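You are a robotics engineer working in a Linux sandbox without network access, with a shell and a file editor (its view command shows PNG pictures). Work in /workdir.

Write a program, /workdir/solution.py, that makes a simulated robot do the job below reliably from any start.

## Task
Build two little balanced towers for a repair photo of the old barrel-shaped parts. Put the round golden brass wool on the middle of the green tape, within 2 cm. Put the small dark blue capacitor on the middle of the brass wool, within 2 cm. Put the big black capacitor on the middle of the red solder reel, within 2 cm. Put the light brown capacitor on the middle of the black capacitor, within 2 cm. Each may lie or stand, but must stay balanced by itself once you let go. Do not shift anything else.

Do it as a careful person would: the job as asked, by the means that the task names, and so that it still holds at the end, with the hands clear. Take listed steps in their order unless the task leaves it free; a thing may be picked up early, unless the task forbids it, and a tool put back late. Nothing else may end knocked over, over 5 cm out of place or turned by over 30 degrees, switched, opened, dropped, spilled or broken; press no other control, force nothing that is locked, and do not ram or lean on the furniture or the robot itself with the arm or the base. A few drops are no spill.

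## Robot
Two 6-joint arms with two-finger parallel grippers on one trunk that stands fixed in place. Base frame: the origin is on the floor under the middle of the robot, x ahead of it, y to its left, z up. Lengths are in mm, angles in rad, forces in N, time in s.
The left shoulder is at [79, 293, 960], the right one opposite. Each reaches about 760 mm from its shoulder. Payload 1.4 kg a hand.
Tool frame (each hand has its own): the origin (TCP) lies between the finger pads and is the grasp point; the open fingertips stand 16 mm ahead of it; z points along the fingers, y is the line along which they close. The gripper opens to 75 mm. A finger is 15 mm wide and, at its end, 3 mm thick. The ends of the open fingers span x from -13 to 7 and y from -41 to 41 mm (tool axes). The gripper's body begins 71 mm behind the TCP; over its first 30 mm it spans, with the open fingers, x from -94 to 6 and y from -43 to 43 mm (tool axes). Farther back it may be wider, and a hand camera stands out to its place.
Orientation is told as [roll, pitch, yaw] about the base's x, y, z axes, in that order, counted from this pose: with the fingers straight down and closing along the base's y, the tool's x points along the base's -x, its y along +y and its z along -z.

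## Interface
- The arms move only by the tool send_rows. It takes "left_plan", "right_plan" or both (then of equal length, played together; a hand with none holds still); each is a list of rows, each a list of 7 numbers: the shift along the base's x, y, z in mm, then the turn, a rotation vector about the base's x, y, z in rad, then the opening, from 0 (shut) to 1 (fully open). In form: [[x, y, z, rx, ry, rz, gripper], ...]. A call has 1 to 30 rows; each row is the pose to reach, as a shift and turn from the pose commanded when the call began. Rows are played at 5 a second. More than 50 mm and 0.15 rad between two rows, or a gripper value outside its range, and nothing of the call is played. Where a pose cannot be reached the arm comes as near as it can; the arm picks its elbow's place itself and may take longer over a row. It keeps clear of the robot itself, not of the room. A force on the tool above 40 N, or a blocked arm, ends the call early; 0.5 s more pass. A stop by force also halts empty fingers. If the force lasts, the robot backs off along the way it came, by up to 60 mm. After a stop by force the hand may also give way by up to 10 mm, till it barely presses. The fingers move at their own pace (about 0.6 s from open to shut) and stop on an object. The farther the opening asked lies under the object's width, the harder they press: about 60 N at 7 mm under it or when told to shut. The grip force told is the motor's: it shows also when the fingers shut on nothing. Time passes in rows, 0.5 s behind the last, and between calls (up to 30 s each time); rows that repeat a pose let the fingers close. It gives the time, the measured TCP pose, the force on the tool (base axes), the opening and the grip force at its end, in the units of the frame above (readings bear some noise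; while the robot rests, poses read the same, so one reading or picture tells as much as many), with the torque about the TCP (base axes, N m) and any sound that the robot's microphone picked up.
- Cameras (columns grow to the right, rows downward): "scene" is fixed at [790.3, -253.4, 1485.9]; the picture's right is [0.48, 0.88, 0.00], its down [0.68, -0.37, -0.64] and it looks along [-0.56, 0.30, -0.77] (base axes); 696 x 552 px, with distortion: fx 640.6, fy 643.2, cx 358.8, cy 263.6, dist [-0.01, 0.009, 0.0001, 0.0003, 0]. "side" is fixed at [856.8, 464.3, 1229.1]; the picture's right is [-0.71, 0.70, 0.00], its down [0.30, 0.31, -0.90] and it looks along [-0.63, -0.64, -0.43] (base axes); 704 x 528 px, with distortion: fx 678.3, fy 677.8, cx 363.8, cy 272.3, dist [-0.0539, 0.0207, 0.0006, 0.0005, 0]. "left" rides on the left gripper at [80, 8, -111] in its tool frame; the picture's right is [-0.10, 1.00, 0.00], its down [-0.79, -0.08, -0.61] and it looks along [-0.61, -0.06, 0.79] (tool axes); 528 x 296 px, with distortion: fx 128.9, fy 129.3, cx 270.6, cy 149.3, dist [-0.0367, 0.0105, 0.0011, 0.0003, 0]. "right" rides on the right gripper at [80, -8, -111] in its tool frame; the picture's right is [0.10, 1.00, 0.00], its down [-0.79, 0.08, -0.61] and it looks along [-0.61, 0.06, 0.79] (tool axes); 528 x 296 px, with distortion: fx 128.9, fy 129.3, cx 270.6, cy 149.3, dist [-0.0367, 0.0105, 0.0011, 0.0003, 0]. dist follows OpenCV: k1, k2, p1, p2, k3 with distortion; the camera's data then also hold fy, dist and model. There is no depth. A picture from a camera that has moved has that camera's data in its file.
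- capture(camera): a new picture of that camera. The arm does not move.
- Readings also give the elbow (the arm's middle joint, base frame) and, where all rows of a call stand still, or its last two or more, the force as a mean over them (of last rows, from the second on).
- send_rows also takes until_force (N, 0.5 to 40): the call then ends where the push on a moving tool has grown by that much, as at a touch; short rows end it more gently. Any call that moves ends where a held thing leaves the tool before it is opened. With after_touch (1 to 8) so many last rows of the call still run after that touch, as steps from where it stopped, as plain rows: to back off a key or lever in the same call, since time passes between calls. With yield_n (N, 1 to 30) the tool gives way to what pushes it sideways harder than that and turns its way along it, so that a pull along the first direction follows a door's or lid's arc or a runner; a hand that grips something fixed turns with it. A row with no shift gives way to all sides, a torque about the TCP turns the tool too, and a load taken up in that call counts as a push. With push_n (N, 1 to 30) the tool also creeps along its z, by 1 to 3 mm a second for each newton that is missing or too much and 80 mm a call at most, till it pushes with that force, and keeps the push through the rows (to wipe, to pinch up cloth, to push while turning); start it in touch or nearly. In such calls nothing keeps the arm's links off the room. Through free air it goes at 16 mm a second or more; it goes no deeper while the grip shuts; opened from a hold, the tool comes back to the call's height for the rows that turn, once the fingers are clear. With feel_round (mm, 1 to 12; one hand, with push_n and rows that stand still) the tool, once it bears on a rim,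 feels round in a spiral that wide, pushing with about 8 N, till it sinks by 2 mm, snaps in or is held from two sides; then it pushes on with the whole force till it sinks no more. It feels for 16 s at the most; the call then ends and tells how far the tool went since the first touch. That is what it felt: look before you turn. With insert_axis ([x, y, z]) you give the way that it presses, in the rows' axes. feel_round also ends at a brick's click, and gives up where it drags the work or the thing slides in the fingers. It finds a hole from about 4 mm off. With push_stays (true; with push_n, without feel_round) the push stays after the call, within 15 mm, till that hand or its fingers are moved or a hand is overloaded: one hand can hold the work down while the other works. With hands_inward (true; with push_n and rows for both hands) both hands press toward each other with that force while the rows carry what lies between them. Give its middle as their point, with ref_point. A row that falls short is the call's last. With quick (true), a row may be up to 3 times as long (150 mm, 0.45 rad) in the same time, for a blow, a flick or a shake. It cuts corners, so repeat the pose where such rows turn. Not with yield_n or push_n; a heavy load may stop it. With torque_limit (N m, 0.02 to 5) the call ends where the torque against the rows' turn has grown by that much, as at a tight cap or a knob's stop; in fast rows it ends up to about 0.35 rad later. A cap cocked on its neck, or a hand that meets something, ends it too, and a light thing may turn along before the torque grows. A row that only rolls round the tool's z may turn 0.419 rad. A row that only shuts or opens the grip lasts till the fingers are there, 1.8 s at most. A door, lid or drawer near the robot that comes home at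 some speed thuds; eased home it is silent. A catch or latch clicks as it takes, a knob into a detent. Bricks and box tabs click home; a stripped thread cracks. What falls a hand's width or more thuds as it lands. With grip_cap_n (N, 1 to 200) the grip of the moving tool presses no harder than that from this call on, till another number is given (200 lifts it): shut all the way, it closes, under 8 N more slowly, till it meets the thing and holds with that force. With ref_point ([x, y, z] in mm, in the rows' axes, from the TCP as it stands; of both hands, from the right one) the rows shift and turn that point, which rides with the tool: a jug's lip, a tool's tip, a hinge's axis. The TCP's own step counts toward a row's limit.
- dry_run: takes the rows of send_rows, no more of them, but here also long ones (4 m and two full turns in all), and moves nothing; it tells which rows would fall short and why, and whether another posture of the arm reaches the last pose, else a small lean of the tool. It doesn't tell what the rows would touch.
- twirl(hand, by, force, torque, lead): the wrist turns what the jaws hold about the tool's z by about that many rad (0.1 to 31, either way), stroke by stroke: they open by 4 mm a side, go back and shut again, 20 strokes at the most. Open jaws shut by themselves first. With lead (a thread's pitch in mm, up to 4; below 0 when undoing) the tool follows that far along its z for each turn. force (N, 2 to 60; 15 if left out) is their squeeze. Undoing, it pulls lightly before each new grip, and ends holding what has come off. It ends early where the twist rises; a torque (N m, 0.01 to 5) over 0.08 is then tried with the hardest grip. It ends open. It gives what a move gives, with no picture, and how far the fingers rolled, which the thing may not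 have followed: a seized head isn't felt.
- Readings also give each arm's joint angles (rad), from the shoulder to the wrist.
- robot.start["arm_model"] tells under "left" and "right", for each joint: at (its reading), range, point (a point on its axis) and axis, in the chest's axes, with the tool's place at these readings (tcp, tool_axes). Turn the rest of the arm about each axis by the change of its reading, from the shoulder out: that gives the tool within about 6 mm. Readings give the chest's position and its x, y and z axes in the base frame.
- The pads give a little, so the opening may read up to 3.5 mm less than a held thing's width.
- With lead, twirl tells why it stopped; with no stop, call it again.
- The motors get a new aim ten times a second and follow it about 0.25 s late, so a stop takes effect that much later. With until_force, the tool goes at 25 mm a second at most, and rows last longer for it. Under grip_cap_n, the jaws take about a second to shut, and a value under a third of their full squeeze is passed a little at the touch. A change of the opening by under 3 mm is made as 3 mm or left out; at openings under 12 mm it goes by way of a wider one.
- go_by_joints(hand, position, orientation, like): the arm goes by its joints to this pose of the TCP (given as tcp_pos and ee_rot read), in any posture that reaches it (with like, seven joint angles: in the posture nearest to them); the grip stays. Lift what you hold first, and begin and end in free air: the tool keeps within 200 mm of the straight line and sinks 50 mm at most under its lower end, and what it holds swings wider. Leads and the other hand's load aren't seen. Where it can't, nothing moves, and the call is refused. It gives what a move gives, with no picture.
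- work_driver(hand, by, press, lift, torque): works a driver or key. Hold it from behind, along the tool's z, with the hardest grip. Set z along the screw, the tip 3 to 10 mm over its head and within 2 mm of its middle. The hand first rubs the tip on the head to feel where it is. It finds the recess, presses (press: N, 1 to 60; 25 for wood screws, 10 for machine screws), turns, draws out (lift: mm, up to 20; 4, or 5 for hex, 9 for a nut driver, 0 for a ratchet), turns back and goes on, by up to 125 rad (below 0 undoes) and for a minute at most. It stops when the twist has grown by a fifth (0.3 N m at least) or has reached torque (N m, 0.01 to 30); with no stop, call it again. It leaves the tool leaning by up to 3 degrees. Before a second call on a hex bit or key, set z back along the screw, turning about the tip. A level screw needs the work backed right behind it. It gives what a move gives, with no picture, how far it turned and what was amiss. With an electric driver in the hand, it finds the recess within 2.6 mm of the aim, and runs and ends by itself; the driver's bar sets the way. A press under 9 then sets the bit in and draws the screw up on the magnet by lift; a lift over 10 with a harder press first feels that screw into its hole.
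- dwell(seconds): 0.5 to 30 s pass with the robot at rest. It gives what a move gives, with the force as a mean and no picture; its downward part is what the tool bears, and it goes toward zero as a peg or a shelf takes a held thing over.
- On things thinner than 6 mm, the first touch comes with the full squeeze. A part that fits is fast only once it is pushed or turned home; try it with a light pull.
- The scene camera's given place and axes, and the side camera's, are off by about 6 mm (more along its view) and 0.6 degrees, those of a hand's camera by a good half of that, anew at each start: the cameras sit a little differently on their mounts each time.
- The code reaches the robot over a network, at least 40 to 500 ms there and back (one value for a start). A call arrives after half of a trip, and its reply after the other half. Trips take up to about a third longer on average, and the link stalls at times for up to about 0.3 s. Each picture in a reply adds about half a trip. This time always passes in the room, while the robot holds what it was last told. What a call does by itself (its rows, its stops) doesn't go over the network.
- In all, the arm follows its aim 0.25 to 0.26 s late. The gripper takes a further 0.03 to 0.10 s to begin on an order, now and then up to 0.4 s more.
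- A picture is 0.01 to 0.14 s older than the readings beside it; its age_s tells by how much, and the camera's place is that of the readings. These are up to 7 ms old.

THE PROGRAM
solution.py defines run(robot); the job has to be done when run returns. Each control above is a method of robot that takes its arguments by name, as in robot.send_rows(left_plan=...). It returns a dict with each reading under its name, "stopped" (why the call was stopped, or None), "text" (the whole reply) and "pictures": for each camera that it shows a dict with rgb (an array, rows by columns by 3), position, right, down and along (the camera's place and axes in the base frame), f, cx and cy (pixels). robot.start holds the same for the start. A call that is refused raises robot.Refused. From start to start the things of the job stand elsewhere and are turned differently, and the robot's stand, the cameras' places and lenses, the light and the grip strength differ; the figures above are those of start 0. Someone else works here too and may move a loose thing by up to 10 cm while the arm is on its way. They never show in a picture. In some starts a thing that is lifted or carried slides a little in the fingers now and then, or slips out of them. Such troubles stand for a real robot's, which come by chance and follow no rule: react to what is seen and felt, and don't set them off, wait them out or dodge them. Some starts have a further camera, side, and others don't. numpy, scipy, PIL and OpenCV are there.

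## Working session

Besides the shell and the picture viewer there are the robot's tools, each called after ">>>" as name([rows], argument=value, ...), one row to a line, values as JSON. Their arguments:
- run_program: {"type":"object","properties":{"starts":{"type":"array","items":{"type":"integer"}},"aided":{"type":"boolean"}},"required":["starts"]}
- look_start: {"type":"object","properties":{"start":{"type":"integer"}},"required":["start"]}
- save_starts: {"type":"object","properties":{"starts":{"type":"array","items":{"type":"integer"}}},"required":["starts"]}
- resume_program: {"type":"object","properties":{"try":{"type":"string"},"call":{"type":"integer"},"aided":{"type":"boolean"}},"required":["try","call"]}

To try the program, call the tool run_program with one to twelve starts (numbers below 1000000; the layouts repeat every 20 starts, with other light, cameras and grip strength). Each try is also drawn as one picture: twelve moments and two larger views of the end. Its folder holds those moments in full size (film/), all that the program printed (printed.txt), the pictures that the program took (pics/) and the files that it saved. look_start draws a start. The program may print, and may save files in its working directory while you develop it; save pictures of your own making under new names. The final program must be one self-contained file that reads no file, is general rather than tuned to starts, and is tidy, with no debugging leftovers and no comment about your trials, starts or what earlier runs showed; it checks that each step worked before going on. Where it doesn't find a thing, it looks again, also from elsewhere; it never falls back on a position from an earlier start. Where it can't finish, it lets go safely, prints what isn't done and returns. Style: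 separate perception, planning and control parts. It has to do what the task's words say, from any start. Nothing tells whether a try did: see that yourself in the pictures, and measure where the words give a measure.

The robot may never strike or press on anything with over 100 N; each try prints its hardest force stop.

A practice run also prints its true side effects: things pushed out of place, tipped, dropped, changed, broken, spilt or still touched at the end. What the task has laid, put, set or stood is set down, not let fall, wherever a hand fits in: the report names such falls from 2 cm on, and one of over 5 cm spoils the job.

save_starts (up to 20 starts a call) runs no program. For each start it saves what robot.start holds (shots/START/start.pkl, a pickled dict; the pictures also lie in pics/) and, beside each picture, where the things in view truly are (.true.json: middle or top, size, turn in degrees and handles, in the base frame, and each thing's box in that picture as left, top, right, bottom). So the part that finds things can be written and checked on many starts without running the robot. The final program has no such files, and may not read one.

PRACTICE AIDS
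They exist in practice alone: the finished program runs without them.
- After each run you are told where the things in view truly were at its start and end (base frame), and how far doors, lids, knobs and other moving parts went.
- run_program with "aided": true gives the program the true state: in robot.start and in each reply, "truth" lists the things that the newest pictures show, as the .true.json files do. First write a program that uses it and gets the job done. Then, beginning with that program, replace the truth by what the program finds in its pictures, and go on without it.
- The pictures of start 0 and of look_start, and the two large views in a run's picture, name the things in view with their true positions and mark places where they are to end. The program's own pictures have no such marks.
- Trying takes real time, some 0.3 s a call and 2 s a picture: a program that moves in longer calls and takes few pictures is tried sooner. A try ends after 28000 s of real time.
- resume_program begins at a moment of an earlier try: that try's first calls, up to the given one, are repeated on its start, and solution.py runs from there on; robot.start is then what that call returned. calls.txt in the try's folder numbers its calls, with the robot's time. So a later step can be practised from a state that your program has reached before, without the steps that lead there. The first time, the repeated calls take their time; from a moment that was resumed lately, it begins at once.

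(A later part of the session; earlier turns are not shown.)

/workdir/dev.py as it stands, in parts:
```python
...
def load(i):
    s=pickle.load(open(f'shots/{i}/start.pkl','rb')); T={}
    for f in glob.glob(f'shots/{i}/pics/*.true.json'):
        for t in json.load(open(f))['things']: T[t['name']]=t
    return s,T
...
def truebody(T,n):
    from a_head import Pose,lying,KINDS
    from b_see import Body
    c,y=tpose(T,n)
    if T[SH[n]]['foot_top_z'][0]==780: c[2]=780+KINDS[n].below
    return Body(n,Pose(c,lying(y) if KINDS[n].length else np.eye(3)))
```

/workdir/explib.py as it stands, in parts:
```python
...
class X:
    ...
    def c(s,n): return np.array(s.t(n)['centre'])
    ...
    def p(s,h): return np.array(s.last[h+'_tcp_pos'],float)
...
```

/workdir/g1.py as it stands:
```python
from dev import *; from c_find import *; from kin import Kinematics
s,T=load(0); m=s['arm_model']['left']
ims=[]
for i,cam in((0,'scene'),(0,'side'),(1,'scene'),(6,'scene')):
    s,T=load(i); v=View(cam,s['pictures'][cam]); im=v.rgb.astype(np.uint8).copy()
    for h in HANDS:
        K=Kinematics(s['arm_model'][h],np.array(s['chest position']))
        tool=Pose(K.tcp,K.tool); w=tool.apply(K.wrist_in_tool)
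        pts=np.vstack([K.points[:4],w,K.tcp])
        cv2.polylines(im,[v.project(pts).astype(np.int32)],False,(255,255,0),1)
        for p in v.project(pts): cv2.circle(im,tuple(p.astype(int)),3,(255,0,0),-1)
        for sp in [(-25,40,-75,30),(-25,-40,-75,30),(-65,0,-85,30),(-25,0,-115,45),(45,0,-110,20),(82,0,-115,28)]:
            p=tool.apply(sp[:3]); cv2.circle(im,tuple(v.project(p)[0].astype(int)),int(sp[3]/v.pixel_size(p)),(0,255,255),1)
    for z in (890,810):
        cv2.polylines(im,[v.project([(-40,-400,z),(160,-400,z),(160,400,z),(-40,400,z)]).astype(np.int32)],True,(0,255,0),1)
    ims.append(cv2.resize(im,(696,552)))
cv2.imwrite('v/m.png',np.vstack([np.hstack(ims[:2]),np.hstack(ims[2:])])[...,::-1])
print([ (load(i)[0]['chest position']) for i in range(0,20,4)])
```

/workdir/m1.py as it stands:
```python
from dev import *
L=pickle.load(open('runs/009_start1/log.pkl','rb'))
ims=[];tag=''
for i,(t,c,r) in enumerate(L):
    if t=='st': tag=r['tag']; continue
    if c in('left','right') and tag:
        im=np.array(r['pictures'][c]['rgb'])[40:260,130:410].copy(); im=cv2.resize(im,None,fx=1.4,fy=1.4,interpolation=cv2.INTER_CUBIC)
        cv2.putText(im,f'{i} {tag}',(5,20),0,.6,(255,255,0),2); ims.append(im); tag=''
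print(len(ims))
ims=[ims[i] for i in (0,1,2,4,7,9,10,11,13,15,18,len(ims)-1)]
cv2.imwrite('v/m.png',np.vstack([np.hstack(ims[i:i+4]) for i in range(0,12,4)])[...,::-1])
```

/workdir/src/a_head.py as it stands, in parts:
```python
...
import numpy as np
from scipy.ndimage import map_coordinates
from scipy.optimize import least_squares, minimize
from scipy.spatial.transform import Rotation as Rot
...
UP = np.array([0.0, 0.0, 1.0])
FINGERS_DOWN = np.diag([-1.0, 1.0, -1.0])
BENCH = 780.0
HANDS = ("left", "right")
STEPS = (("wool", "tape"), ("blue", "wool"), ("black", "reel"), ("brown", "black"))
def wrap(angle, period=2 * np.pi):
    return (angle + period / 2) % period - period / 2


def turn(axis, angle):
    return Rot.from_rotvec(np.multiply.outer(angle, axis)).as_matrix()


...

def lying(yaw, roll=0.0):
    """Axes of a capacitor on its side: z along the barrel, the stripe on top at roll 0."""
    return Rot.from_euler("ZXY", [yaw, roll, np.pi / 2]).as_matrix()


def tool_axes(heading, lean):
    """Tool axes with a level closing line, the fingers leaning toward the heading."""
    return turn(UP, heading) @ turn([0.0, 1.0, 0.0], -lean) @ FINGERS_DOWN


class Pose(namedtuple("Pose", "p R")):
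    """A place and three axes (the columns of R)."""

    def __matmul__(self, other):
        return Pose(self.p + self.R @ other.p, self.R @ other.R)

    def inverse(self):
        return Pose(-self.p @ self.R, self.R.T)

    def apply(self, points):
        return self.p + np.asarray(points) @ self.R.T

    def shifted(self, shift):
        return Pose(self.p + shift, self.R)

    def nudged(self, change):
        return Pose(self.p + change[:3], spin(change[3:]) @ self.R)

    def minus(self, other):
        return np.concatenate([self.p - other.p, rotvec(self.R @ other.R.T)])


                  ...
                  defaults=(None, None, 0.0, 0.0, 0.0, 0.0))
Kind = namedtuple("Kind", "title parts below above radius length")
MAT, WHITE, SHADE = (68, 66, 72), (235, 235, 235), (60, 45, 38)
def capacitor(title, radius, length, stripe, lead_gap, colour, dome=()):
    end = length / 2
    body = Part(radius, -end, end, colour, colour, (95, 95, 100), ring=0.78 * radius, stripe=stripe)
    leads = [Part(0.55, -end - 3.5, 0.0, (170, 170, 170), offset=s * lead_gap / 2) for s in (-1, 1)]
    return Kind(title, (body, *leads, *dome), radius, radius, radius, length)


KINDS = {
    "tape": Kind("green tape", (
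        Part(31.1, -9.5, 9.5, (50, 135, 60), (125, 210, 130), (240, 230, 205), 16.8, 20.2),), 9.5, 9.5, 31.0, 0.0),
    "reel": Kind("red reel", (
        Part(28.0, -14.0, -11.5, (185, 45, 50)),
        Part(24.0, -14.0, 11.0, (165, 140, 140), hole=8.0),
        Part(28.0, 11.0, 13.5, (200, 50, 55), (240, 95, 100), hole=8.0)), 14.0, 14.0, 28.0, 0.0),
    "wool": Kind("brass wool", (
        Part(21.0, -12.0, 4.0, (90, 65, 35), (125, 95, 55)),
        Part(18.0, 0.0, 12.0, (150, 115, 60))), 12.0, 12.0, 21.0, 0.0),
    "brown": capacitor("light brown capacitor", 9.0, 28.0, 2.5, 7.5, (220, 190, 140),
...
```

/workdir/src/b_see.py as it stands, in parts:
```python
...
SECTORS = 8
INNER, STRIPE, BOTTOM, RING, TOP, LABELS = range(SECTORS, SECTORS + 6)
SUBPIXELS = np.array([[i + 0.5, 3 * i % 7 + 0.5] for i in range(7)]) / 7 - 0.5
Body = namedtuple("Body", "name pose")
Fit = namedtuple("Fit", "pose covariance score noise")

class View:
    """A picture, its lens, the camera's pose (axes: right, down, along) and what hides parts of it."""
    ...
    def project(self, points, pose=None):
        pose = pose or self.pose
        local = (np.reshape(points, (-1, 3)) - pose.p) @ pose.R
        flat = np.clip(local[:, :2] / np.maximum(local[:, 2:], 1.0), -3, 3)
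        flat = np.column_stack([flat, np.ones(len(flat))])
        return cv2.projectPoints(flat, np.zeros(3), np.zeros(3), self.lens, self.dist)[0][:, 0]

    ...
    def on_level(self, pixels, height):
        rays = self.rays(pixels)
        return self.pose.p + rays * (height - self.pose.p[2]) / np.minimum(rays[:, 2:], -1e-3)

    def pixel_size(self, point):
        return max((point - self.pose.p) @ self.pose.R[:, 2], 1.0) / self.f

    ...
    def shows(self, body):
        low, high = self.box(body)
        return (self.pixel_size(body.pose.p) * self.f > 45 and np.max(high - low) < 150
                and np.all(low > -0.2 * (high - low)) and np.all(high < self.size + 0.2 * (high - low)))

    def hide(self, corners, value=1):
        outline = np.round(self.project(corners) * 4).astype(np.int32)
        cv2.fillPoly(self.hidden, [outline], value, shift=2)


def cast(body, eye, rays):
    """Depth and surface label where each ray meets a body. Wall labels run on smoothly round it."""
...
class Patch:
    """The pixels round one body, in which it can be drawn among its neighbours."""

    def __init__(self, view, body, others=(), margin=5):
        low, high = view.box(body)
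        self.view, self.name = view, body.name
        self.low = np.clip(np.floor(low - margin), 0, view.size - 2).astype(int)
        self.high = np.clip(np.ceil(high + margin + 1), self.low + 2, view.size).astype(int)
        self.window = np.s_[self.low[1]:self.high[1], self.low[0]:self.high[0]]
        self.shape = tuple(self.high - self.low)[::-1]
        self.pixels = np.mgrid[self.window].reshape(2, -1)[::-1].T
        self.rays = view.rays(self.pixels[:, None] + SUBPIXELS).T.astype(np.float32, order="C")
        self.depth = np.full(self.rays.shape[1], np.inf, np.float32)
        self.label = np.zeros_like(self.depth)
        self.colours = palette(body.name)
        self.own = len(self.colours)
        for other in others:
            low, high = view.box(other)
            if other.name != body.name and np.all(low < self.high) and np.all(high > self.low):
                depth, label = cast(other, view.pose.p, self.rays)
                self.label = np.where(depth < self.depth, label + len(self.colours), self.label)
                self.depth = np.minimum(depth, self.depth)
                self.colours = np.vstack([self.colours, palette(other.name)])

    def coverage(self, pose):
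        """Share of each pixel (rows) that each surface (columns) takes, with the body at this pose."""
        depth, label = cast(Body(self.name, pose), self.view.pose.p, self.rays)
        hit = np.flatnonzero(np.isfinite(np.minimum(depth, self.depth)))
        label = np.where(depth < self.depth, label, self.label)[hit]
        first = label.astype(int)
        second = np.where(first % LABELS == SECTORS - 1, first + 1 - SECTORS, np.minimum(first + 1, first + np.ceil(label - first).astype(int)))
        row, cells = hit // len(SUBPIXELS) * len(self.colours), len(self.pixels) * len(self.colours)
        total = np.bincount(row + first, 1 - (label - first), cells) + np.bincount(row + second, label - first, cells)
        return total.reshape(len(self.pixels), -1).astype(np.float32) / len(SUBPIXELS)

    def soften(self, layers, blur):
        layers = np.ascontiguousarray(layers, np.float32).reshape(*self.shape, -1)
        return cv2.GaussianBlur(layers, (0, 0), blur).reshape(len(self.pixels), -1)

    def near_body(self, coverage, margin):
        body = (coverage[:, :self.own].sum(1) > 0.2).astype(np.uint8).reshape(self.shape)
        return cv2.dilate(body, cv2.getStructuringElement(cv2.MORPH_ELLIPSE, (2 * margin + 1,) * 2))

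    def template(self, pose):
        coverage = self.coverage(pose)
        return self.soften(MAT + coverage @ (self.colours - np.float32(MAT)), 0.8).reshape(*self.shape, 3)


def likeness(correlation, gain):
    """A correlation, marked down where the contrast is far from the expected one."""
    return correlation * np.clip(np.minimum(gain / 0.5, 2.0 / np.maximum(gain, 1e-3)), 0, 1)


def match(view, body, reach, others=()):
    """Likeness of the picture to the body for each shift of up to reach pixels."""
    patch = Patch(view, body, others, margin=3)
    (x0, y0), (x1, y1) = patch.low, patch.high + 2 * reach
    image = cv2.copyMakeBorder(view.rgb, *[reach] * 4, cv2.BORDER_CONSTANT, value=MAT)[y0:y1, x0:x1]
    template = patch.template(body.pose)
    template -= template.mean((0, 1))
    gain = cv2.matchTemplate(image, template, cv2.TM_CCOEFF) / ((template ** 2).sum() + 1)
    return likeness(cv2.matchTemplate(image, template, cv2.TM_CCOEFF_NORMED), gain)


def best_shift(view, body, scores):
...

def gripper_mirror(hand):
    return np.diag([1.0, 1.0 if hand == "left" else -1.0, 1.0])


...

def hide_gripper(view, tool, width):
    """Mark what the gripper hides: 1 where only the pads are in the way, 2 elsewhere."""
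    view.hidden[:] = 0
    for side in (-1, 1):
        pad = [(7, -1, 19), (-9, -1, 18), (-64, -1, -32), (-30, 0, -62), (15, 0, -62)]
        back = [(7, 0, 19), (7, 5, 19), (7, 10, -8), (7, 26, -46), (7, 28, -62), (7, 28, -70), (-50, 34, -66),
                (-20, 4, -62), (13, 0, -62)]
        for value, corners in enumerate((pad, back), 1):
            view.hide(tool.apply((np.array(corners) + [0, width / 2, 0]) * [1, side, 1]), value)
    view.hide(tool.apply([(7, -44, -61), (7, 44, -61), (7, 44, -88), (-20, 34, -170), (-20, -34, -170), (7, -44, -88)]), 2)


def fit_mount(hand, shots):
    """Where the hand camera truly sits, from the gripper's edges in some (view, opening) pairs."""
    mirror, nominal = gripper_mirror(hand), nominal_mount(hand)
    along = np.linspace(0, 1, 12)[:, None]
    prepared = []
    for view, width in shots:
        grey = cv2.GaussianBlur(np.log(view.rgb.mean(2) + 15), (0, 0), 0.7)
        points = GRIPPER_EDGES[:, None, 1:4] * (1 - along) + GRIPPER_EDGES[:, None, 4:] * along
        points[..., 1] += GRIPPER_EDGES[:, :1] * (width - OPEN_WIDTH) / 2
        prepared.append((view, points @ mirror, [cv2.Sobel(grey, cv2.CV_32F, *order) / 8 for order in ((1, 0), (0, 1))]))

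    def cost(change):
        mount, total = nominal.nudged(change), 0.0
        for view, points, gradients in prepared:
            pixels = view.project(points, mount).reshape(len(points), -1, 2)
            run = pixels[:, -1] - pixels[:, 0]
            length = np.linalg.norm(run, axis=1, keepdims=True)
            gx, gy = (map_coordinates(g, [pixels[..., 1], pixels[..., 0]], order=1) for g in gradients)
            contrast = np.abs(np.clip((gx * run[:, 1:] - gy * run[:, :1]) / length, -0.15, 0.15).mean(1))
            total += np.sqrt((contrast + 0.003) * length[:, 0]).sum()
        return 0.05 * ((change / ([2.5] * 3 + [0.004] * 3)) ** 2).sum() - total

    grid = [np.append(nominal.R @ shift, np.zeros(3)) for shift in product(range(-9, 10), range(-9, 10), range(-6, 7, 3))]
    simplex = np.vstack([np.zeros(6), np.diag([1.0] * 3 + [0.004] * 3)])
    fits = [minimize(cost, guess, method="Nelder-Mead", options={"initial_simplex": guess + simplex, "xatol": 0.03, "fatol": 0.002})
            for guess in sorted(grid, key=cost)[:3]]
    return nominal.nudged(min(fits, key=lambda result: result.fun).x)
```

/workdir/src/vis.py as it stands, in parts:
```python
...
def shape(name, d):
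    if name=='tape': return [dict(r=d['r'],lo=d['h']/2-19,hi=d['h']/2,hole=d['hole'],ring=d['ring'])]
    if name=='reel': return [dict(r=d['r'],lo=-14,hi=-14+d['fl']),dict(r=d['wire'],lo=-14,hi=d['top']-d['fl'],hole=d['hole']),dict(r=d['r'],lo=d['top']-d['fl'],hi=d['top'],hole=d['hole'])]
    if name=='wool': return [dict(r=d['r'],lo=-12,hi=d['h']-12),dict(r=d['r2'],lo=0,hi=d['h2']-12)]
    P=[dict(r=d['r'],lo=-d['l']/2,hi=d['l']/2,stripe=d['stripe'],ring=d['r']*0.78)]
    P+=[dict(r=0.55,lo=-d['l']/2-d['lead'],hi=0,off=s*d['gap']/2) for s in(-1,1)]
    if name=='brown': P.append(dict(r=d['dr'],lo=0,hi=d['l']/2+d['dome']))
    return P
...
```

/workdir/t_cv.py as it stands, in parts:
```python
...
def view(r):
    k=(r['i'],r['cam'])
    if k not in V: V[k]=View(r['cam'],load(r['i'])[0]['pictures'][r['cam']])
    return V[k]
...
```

View /workdir/v/m.png

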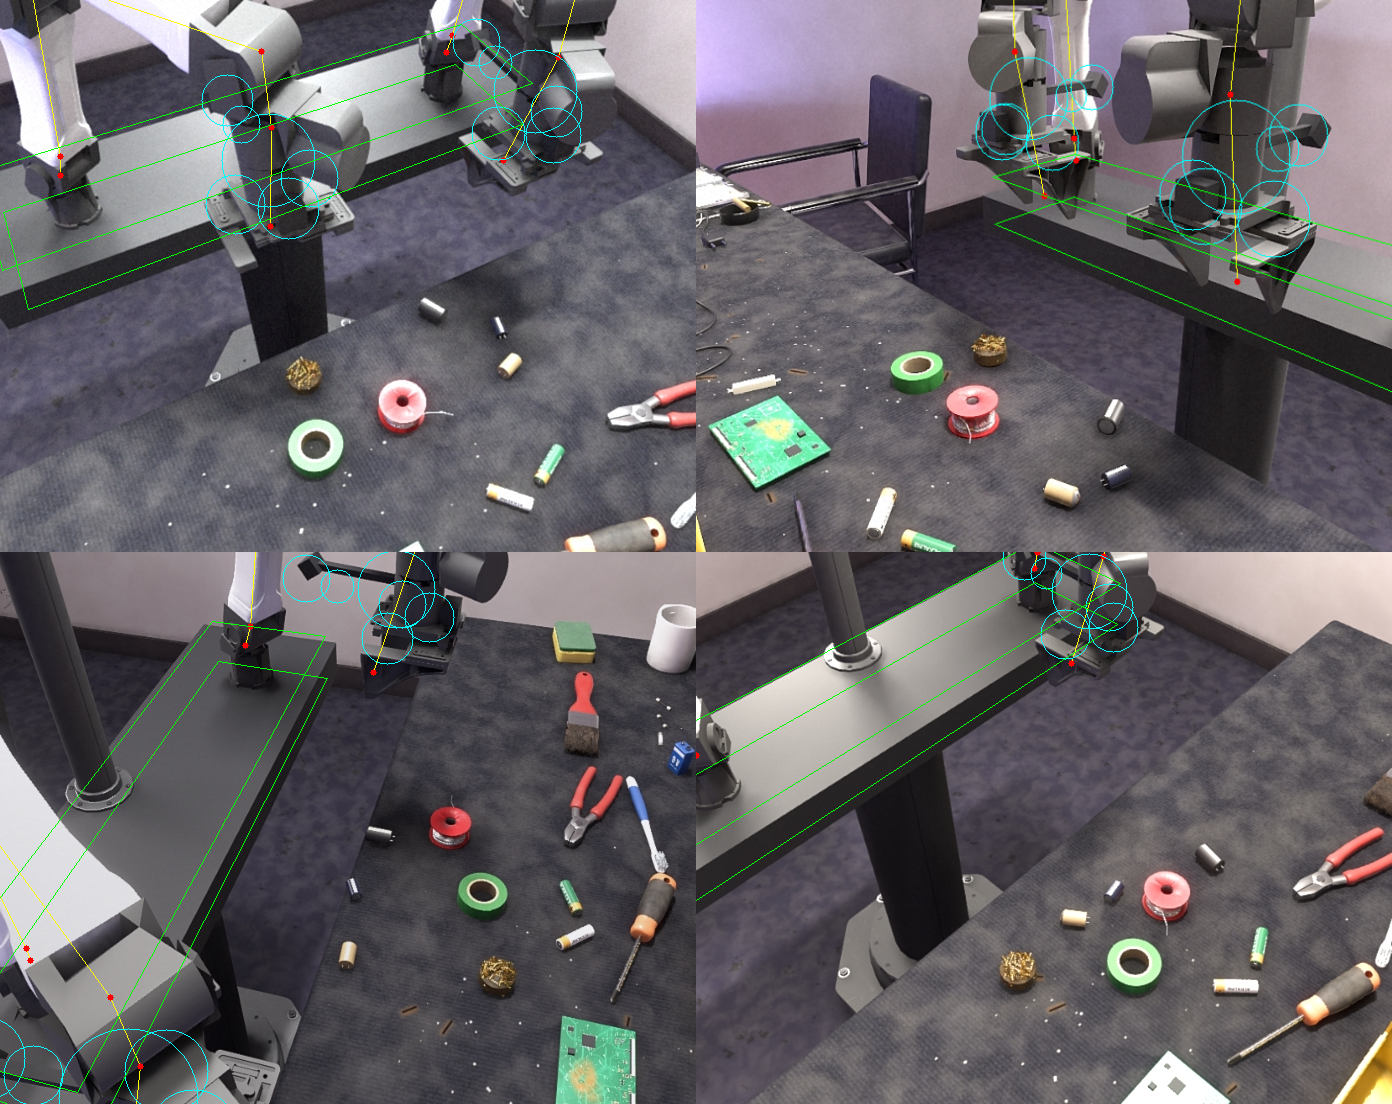

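```bash
cd /workdir; mkdir -p old; cp -r src old/src1; mv src/vis.py src/kin.py old/; mv an?.py crops.py mont.py edges.* gmean.pkl t_*.py g1.py m1.py cand_* feat?.pkl old/ 2>/dev/null
python3 - <<'EOF'
s=open('src/a_head.py').read()
s=s.replace('''BENCH = 780.0
HANDS''','''HANDS''')
s=s.replace('''def lying(yaw, roll=0.0):
    """Axes of a capacitor on its side: z along the barrel, the stripe on top at roll 0."""
    return Rot.from_euler("ZXY", [yaw, roll, np.pi / 2]).as_matrix()
''','''def lying(yaw, roll=0.0):
    """Axes of a capacitor on its side: z along the barrel, the stripe on top at roll 0."""
    return Rot.from_euler("ZXY", [yaw, roll, np.pi / 2]).as_matrix()


def yaw_of(pose):
    return np.arctan2(pose.R[1, 2], pose.R[0, 2])


def roll_of(pose):
    return np.arctan2(pose.R[2, 1], -pose.R[2, 0])
''')
s=s.replace('''    """A place and three axes (the columns of R)."""
''','''    """A place and three axes (the columns of R). A change of pose is a shift and a rotation vector."""
''')
s=s.replace('''    def nudged(self, change):''','''    def backed(self, distance):
        return Pose(self.p - distance * self.R[..., 2], self.R)

    def nudged(self, change):''')
s=s.replace('''Kind = namedtuple("Kind", "title parts below above radius length")''','''Kind = namedtuple("Kind", "title parts below above radius length roughness")
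Body = namedtuple("Body", "name pose")''')
s=s.replace("radius, radius, radius, length)","radius, radius, radius, length, 1.7)")
s=s.replace("9.5, 9.5, 31.0, 0.0)","9.5, 9.5, 31.0, 0.0, 1.0)").replace("14.0, 14.0, 28.0, 0.0)","14.0, 14.0, 28.0, 0.0, 1.0)").replace("12.0, 12.0, 21.0, 0.0)","12.0, 17.0, 23.0, 0.0, 4.0)")
s+='''# Balls that cover the shut hand: the finger they ride on, centre and radius.
HULL = np.array([(side, x, side * y, z, radius) for side in (-1, 1) for x, y, z, radius in (
    (-2, 0, 11, 5), (-7, 0, -3, 9), (-12, 2, -24, 14), (-20, 6, -50, 22), (-22, 12, -72, 26))] + [
    (0, -25, 0, -100, 45), (0, -72, -25, -80, 24), (0, -72, 25, -80, 24), (0, -60, 0, -170, 50),
    (0, 0, 0, -170, 45), (0, 45, 0, -112, 16), (0, 88, 0, -116, 22)], float)


def hull(tool, width):
    """Centres of the hand's balls, for one tool pose or many."""
    centres = HULL[:, 1:4] + np.outer(HULL[:, 0], [0, width / 2, 0])
    return tool.p[..., None, :] + centres @ np.swapaxes(tool.R, -1, -2)


class Kinematics:
    """Closed-form inverse kinematics of one arm, from the robot's own arm model."""

    JOINTS = [0, 1, 3, 4, 5, 6]

    def __init__(self, model, chest):
        self.at, self.limits, self.axes = (np.array(model[key], float)[self.JOINTS] for key in ("at", "range", "axis"))
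        self.axes /= np.linalg.norm(self.axes, axis=1, keepdims=True)
        self.points = np.array(model["point"])[self.JOINTS] + chest
        self.base = self.points[0]
        self.tool = Rot.from_matrix(np.array(model["tool_axes"]).T).as_matrix()
        side, swing, roll = self.axes[1], self.axes[4], self.axes[5]
        wrist = self.points[5] + roll * ((self.points[4] - self.points[5]) @ roll)
        self.wrist_in_tool = (wrist - model["tcp"] - chest) @ self.tool
        ahead = np.cross(side, UP)
        self.pan = np.arctan2(ahead[1], ahead[0])
        chain = np.vstack([self.points[1:4], wrist]) - self.base
        chain = chain @ ahead + 1j * chain[:, 2]
        self.shoulder, self.links = chain[0], np.diff(chain)
        self.wrist_frame = np.column_stack([side, swing, np.cross(side, swing)])
        self.roll_sign = np.sign(roll @ self.wrist_frame[:, 2])
        self.swing_offset = np.arcsin(self.roll_sign * roll @ side)

    def azimuth(self, point):
        return np.arctan2(point[..., 1] - self.base[1], point[..., 0] - self.base[0])

    def solve(self, tool):
        """Joint angles for one tool pose or many, and the reach left over (below 0: too far)."""
        wrist = tool.p + tool.R @ self.wrist_in_tool
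        pan = wrap(self.azimuth(wrist) - self.pan)
        rest = turn(UP, -pan) @ tool.R @ self.tool.T @ turn(self.axes[4], self.swing_offset)
        rest = self.wrist_frame.T @ rest @ self.wrist_frame
        pitch = np.arctan2(-rest[..., 1, 2], rest[..., 2, 2])
        swing = np.arcsin(np.clip(rest[..., 0, 2], -1, 1)) - self.swing_offset
        roll = np.arctan2(-rest[..., 0, 1], rest[..., 0, 0]) * self.roll_sign
        x, y, z = np.moveaxis(wrist - self.base, -1, 0)
        span = np.hypot(x, y) + 1j * z - self.links[2] * np.exp(-1j * pitch) - self.shoulder
        upper, fore, distance = abs(self.links[0]), abs(self.links[1]), abs(span)
        lift = np.arccos(np.clip((upper ** 2 + distance ** 2 - fore ** 2) / (2 * upper * distance), -1, 1))
        bend = np.arccos(np.clip((distance ** 2 - upper ** 2 - fore ** 2) / (2 * upper * fore), -1, 1))
        first = np.angle(self.links[0]) - np.angle(span) - lift
        second = bend - np.angle(self.links[0] / self.links[1])
        angles = self.at + np.stack([pan * self.axes[0, 2], first, second, pitch - first - second, swing, roll], -1)
        angles[..., 5] = wrap(angles[..., 5])
        return angles, upper + fore - distance

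    def skeleton(self, tool):
        """Shoulder, elbow, the forearm's end and the wrist."""
        angles, points = self.solve(tool)[0] - self.at, self.points[1:4].copy()
        for joint in (2, 1, 0):
            pivot = self.points[joint]
            points[joint:] = pivot + (points[joint:] - pivot) @ turn(self.axes[joint], angles[joint]).T
        return np.vstack([points, tool.apply(self.wrist_in_tool)])
'''
open('src/a_head.py','w').write(s)

s=open('src/b_see.py').read()
s=s.replace('''Body = namedtuple("Body", "name pose")
Fit = namedtuple("Fit", "pose covariance score noise")''','''Fit = namedtuple("Fit", "pose amounts covariance score noise")''')
s=s.replace('''    def hide(self, corners, value=1):
        outline = np.round(self.project(corners) * 4).astype(np.int32)
        cv2.fillPoly(self.hidden, [outline], value, shift=2)
''','''    def hide(self, corners, value):
        cv2.fillPoly(self.hidden, [np.round(self.project(corners) * 4).astype(np.int32)], value, shift=2)

    def hide_gripper(self, tool, width):
        """Mark what a hand camera's own gripper hides: 1 where only a pad is in the way, else 2."""
        pad = [(7, -1, 19), (-9, -1, 18), (-64, -1, -32), (-30, 0, -62), (15, 0, -62)]
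        back = [(7, 0, 19), (7, 5, 19), (7, 10, -8), (7, 26, -46), (7, 28, -62), (7, 28, -70), (-50, 34, -66),
                (-20, 4, -62), (13, 0, -62)]
        for (value, corners), side in product(enumerate((pad, back), 1), (-1, 1)):
            self.hide(tool.apply((np.array(corners) + [0, width / 2, 0]) * [1, side, 1]), value)
        self.hide(tool.apply([(7, -44, -61), (7, 44, -61), (7, 44, -88), (-20, 34, -170), (-20, -34, -170),
                              (7, -44, -88)]), 2)

    def arm_mask(self, kinematics, tool, width):
        """What an arm that does not carry this camera hides."""
        joints, mask = kinematics.skeleton(tool), np.zeros_like(self.hidden)
        links = np.linspace(joints[:-1], joints[1:], 10).reshape(-1, 3)
        for centre, radius in zip([*hull(tool, width), *links], [*HULL[:, 4] + 10] + [48] * len(links)):
            if (centre - self.pose.p) @ self.pose.R[:, 2] > radius:
                pixel = np.round(self.project(centre)[0]).astype(int)
                cv2.circle(mask, pixel.tolist(), int(radius / self.pixel_size(centre)), 2, -1)
        return mask
''')
a=s.index('    def coverage(self, pose):'); b=s.index('def gripper_mirror')
s=s[:a]+'''    def coverage(self, pose):
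        """Share of each pixel (rows) that each surface (columns) takes, with the body at this pose or absent."""
        depth, label = self.depth, self.label
        if pose is not None:
            depth, label = cast(Body(self.name, pose), self.view.pose.p, self.rays)
            depth, label = np.minimum(depth, self.depth), np.where(depth < self.depth, label, self.label)
        hit = np.flatnonzero(np.isfinite(depth))
        first = label[hit].astype(int)
        share = label[hit] - first
        second = np.where(first % LABELS == SECTORS - 1, first + 1 - SECTORS, first + (share > 0))
        row, cells = hit // len(SUBPIXELS) * len(self.colours), len(self.pixels) * len(self.colours)
        total = np.bincount(row + first, 1 - share, cells) + np.bincount(row + second, share, cells)
        return total.reshape(len(self.pixels), -1).astype(np.float32) / len(SUBPIXELS)

    def soften(self, layers, blur):
        layers = np.ascontiguousarray(layers, np.float32).reshape(*self.shape, -1)
        return cv2.GaussianBlur(layers, (0, 0), blur).reshape(len(self.pixels), -1)

    def widen(self, shares, margin):
        disc = cv2.getStructuringElement(cv2.MORPH_ELLIPSE, (2 * margin + 1,) * 2)
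        return cv2.dilate((shares.sum(1) > 0.2).astype(np.uint8).reshape(self.shape), disc).ravel() > 0

    def template(self, pose):
        return self.soften(MAT + self.coverage(pose) @ (self.colours - np.float32(MAT)), 0.8)

    def score(self, pose, region):
        """How well the body accounts for what its neighbours leave unexplained in a region."""
        without = np.column_stack([self.soften(self.coverage(None), 0.8), np.ones(len(self.pixels))])[region]
        both = np.hstack([self.template(pose), self.image])[region]
        both = both - without @ np.linalg.solve(without.T @ without + 0.01 * np.eye(without.shape[1]), without.T @ both)
        shared, power = (both[:, :3] * both[:, 3:]).sum(), (both[:, :3] ** 2).sum() + 1
        return likeness(shared / np.sqrt(power * (both[:, 3:] ** 2).sum() + 1), shared / power)


def likeness(correlation, gain):
    """A correlation, marked down where the contrast is far from the expected one."""
    return correlation * np.clip(np.minimum(gain / 0.35, 2.2 / np.maximum(gain, 1e-3)), 0, 1)


def share_in_sight(view, body, others, held=False):
    """How much of a body neither its neighbours nor the robot should hide."""
    if not view.shows(body):
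        return 0.0
    patch = Patch(view, body, others, held, margin=0)
    whole = np.isfinite(cast(body, view.pose.p, patch.rays)[0]).sum() / len(SUBPIXELS)
    return patch.coverage(body.pose)[patch.open, :patch.own].sum() / (whole + 1)


def match(view, body, reach, others):
    """Likeness of the picture to the body for each shift of up to reach pixels."""
    patch = Patch(view, body, others, margin=3)
    (x0, y0), (x1, y1) = patch.low, patch.high + 2 * reach
    image = cv2.copyMakeBorder(view.rgb, *[reach] * 4, cv2.BORDER_CONSTANT, value=MAT)[y0:y1, x0:x1]
    template = patch.template(body.pose).reshape(*patch.shape, 3)
    template -= template.mean((0, 1))
    gain = cv2.matchTemplate(image, template, cv2.TM_CCOEFF) / ((template ** 2).sum() + 1)
    return likeness(cv2.matchTemplate(image, template, cv2.TM_CCOEFF_NORMED), gain)


def fit(view, body, moves, prior, others, start=None, held=False):
    """Refine a body's pose along the given moves (rows), all its surface colours and the blur being free.

    prior is the covariance of the moves' amounts. The amounts and covariance given back are what
    the picture alone tells.
    """
    def posed(values):
        return body.pose.nudged(values @ moves)

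    def design(values, softness):
        cover = patch.soften(patch.coverage(posed(values))[:, used], softness)
        return np.hstack([cover, (1 - cover.sum(1, keepdims=True)) * ramp])

    amounts, blur = np.zeros(len(moves)) if start is None else start, 0.7
    sight_line = (body.pose.p - view.pose.p) / np.linalg.norm(body.pose.p - view.pose.p)
    sweep = np.linalg.norm(np.cross(moves[:, :3], sight_line), axis=1) + 0.1 * np.linalg.norm(moves[:, :3], axis=1)
    steps = 0.5 / (sweep / view.pixel_size(body.pose.p) + 14 * np.linalg.norm(moves[:, 3:], axis=1))
    stiffness = block_diag(np.linalg.inv(prior / np.outer(steps, steps)), 0.15)
    for count in range(9):
        if count in (0, 2):
            patch = Patch(view, Body(body.name, posed(amounts)), others, held)
            coverage = patch.coverage(posed(amounts))
            region, used, trust = patch.widen(coverage[:, :patch.own], 3) & patch.open, coverage.sum(0) > 0.3, 1.0
            ramp = (patch.pixels - patch.pixels.mean(0)) / np.ptp(patch.pixels, axis=0)
            ramp = np.column_stack([np.ones(len(ramp)), ramp, ramp ** 2, ramp.prod(1)])
            if region.sum() < 25 or not used.any():
                return None
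        weight = (region * trust)[:, None]
        basis = design(amounts, blur)
        solve = np.linalg.solve(basis.T @ (basis * weight) + 0.02 * np.eye(basis.shape[1]), (basis * weight).T)
        target = patch.image - np.average(patch.image, 0, weight[:, 0])
        colours = solve @ target
        residual = target - basis @ colours
        noise = residual.T @ (residual * weight) / weight.sum()
        whiten = np.linalg.cholesky(np.linalg.inv(noise + (0.1 * np.trace(noise) + 4) * np.eye(3)))
        slopes = [(design(amounts + step, blur) - design(amounts - step, blur)) / 2 for step in np.diag(steps)]
        slopes = [slope @ colours for slope in slopes + [design(amounts, blur + 0.1) - basis]]
        slopes = np.array([((slope - basis @ (solve @ slope)) @ whiten * np.sqrt(weight / 4)).ravel()
                           for slope in slopes])
        information, state = slopes @ slopes.T, np.append(amounts / steps, 10 * (blur - 0.7))
        pull = slopes @ (residual @ whiten * np.sqrt(weight / 4)).ravel()
        change = np.linalg.solve(information + stiffness + 0.02 * np.eye(len(state)), pull - stiffness @ state)
        change /= max(1.0, np.abs(change[:-1]).max() / 3)
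        amounts, blur = amounts + change[:-1] * steps, np.clip(blur + 0.1 * change[-1], 0.4, 1.6)
        trust = 1 / (1 + ((residual @ whiten) ** 2).sum(1) / 9)
        if count > 1 and np.abs(change[:-1]).max() < 0.15:
            break
    covariance = np.linalg.inv(information + np.diag([1e-3] * len(moves) + [0.15]))
    alone = (state + change + covariance @ stiffness @ (state + change))[:-1] * steps
    return Fit(posed(amounts), alone, covariance[:-1, :-1] * np.outer(steps, steps),
               patch.score(posed(amounts), region), np.sqrt(np.mean(residual[region] ** 2)))


'''+s[b:]
a=s.index('def hide_gripper(view'); b=s.index('def fit_mount')
s=s[:a]+s[b:]
s=s.replace('''    def __init__(self, view, body, others=(), margin=5):''','''    def __init__(self, view, body, others, held=False, margin=5):''')
s=s.replace('''        self.window = np.s_[self.low[1]:self.high[1], self.low[0]:self.high[0]]
        self.shape = tuple(self.high - self.low)[::-1]
        self.pixels = np.mgrid[self.window].reshape(2, -1)[::-1].T
''','''        window = np.s_[self.low[1]:self.high[1], self.low[0]:self.high[0]]
        self.shape = tuple(self.high - self.low)[::-1]
        self.pixels = np.mgrid[window].reshape(2, -1)[::-1].T
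        self.image, self.open = view.rgb[window].reshape(-1, 3), view.hidden[window].ravel() <= held
''')
open('src/b_see.py','w').write(s)
s=open('src/a_head.py').read()
s=s.replace("from scipy.ndimage import map_coordinates\nfrom scipy.optimize import least_squares, minimize","from scipy.linalg import block_diag\nfrom scipy.ndimage import map_coordinates\nfrom scipy.optimize import minimize")
open('src/a_head.py','w').write(s)
EOF
cat > src/c_find.py <<'EOF'
from b_see import *
# ======================================================================================
# Perception: searching for a thing
# ======================================================================================

# Only first guesses: the height of the bench is measured, and the hand cameras look beyond the area.
BENCH = 780.0
WORK_AREA = ((250.0, 700.0), (-375.0, 375.0))
FACET = np.pi / 4
LEVEL_MOVES = np.eye(6)[[0, 1, 5]]
Spot = namedtuple("Spot", "x y level reach support")
Find = namedtuple("Find", "quality body support")


def resting(name, x, y, level, yaw=0.0, roll=0.0):
    kind = KINDS[name]
    return Body(name, Pose(np.array([x, y, level + kind.below]), lying(yaw, roll) if kind.length else np.eye(3)))


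def tiles(area, pitch, level):
    xs, ys = (np.linspace(low + pitch / 2, high - pitch / 2, int(np.ceil((high - low) / pitch))) for low, high in area)
    return [Spot(x, y, level, 0.75 * pitch, None) for x in xs for y in ys]


def overlaps(body, others):
    kind = KINDS[body.name]
    for other in others:
        offset, theirs = body.pose.p - other.pose.p, KINDS[other.name]
        if (np.linalg.norm(offset[:2]) < kind.radius + theirs.radius - 4
                and 5 - kind.above - theirs.below < offset[2] < kind.below + theirs.above - 5):
            return True
    return False


def peaks(view, name, spots, others, rolls):
    """Rough places near the spots where the picture is like the thing, the likeliest first."""
    found = []
    turns = list(product(np.arange(10) * np.pi / 10, rolls)) if KINDS[name].length else [(0.0, 0.0)]
    for spot, (yaw, roll) in product(spots, turns):
        body = resting(name, *spot[:3], yaw, roll)
        if not view.shows(body):
            continue
        reach = int(min(spot.reach / view.pixel_size(body.pose.p) + 2, 90))
        scores = match(view, body, reach, others if spot.support else ())
        for _ in range(3):
            _, score, _, peak = cv2.minMaxLoc(scores)
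            cv2.circle(scores, peak, 10, 0, -1)
            pixel = view.project(body.pose.p)[0] + peak - reach
            moved = Body(name, Pose(view.on_level(pixel, body.pose.p[2])[0], body.pose.R))
            column, row = np.clip(pixel, 0, view.size - 1).astype(int)
            if (score > 0.25 and np.abs(moved.pose.p - body.pose.p).max() < 1.3 * spot.reach
                    and not view.hidden[row, column] and not overlaps(moved, others)):
                found.append(Find(score, moved, spot.support))
    return sorted(found, key=lambda find: -find.quality)


def quality(view, body, others):
    """From 0 to 1: has the picture this thing's pattern, size, colour and a closed outline here?"""
    sight_line = body.pose.p - view.pose.p
    moves = np.vstack([LEVEL_MOVES, np.append(sight_line, np.zeros(3))])
    sized = fit(view, body, moves, np.diag([6, 6, 0.3, 0.15]) ** 2, others)
    if sized is None or not view.shows(body):
        return 0.0
    size_error = np.log(np.linalg.norm(sized.pose.p - view.pose.p) / np.linalg.norm(sight_line))
    margin = int(8 / view.pixel_size(body.pose.p)) + 2
    patch = Patch(view, body, others, margin=margin)
    coverage = patch.coverage(body.pose)
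    own = coverage[:, :patch.own]
    inside = patch.soften(own.sum(1), 0.8)[:, 0]
    near = patch.widen(own, margin) & patch.open
    core = near & (inside > 0.8) & (patch.soften(own[:, STRIPE], 0.8)[:, 0] < 0.2)
    around = near & ~patch.widen(own, 2)
    rim = near & (np.abs(inside - 0.5) < 0.3)
    if min(core.sum(), around.sum(), rim.sum()) < 5:
        return 0.0
    shade = np.log(patch.image + 8)
    excess = shade - np.log(patch.template(body.pose) + 8)
    dim = patch.image.max(1) <= max(235, np.percentile(patch.image[core].max(1), 25))
    red, green, blue = np.median(excess[core & dim], 0) - np.median(excess[around], 0)
    slopes = np.linalg.norm(np.gradient(patch.soften(shade, 0.6).reshape(*patch.shape, 3), axis=(0, 1)), axis=(0, 3))
    outline = np.median(slopes.ravel()[rim]) / (np.median(slopes.ravel()[around]) + 1e-3)
    errors = np.array([red - green, blue - green, green, size_error])
    score = patch.score(body.pose, near)
    DEBUG.append((score, *errors, outline))
    return score * np.exp(-0.5 * np.sum((errors / (0.17, 0.2, 0.6, 0.09)) ** 2)) * min(outline / 2.5, 1)
DEBUG = []


def reversed_body(body):
    return Body(body.name, Pose(body.pose.p, turn(UP, np.pi) @ body.pose.R @ turn(UP, -2 * roll_of(body.pose))))


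def search(view, name, spots, others, rolls=(0.0,), allowed=lambda body: True):
    """All that could be the thing near the spots, the likeliest first."""
    tried, found = [], []
    for _, body, support in peaks(view, name, spots, others, rolls):
        if any(np.linalg.norm(body.pose.p - place) < 14 for place in tried) or not allowed(body):
            continue
        tried.append(body.pose.p)
        fits = [fit(view, option, LEVEL_MOVES, np.diag([6, 6, 0.3]) ** 2, others)
                for option in ([body, reversed_body(body)] if KINDS[name].length else [body])]
        if all(fits):
            body = Body(name, min(fits, key=lambda result: result.noise).pose)
            found.append(Find(quality(view, body, others), body, support))
        if len(tried) == 7:
            break
    return sorted(found, key=lambda find: -find.quality)
EOF
cat > t_find.py <<'EOF'
from dev import *; import c_find; from c_find import *; import time
cv2.setNumThreads(1)
def start_view(s,cam):
    v=View(cam,s['pictures'][cam])
    for h in HANDS:
        K=Kinematics(s['arm_model'][h],np.array(s['chest position']))
        v.hidden|=v.arm_mask(K,Pose(np.array(s[h+'_tcp_pos']),Rot.from_euler('xyz',s[h+'_ee_rot']).as_matrix()@FINGERS_DOWN),75)
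    return v
if __name__=='__main__':
  cam=sys.argv[1]; R=[]
  for i in range(int(sys.argv[2]),int(sys.argv[3])):
    s,T=load(i)
    if cam not in s['pictures']: continue
    v=start_view(s,cam); others=[]; off=np.zeros(3); t0=time.time()
    for n in KINDS:
        tb=truebody(T,n); c=search(v,n,tiles(WORK_AREA,125,780),others)
        if n=='tape' and c and np.linalg.norm(c[0].body.pose.p-tb.pose.p)<70: off=c[0].body.pose.p-tb.pose.p
        d=[np.linalg.norm((a.body.pose.p-off-tb.pose.p)[:2]) for a in c]
        for a,e in zip(c,d):
            DEBUG.clear(); quality(v,a.body,others)
            R.append(dict(i=i,n=n,cam=cam,pose=tuple(a.body.pose),q=a.quality,f=DEBUG[0] if DEBUG else None,true=e<14,dy=wrap(yaw_of(a.body.pose)-yaw_of(tb.pose))))
        good=[a for a,e in zip(c,d) if e<14]
        if good: others.append(good[0].body)
        else: print(cam,i,n,'missed',np.round(d),off,share_in_sight(v,tb,[]))
  print(time.time()-t0)
  pickle.dump(R,open(f'cand_{cam}_{sys.argv[2]}.pkl','wb'))
EOF
cat > t_fs.py <<'EOF'
from dev import *
R=sum([pickle.load(open(f,'rb')) for f in glob.glob(f'cand_{sys.argv[1]}_*.pkl')],[])
for n in 'tape reel wool brown black blue'.split():
    t=sorted([r for r in R if r['n']==n and r['true'] and r['f']],key=lambda r:r['q']); f=sorted([r for r in R if r['n']==n and not r['true']],key=lambda r:-r['q'])
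    print(n,len(t),'true',np.array([r['q'] for r in t[:6]]),'false',np.array([r['q'] for r in f[:6]]),'flipped',sum(abs(r['dy'])>2 for r in t))
    print('   ',np.percentile([r['f'] for r in t],[0,50,100],axis=0).T.round(2).tolist())
    for r in t[:1]+f[:2]:
        if r['f']: print('     ',r['true'],r['i'],r['pose'][0].round(),np.array(r['f']))
EOF
export OMP_NUM_THREADS=1; (python3 t_find.py scene 0 30 > o1.txt 2>&1 &  python3 t_find.py scene 30 60 > o2.txt 2>&1; wait); cat o1.txt o2.txt; python3 t_fs.py scene
```

```text
Still running in the background as job /tmp/bash_jobs.1000/7906e6913730 (pid 2449).
```

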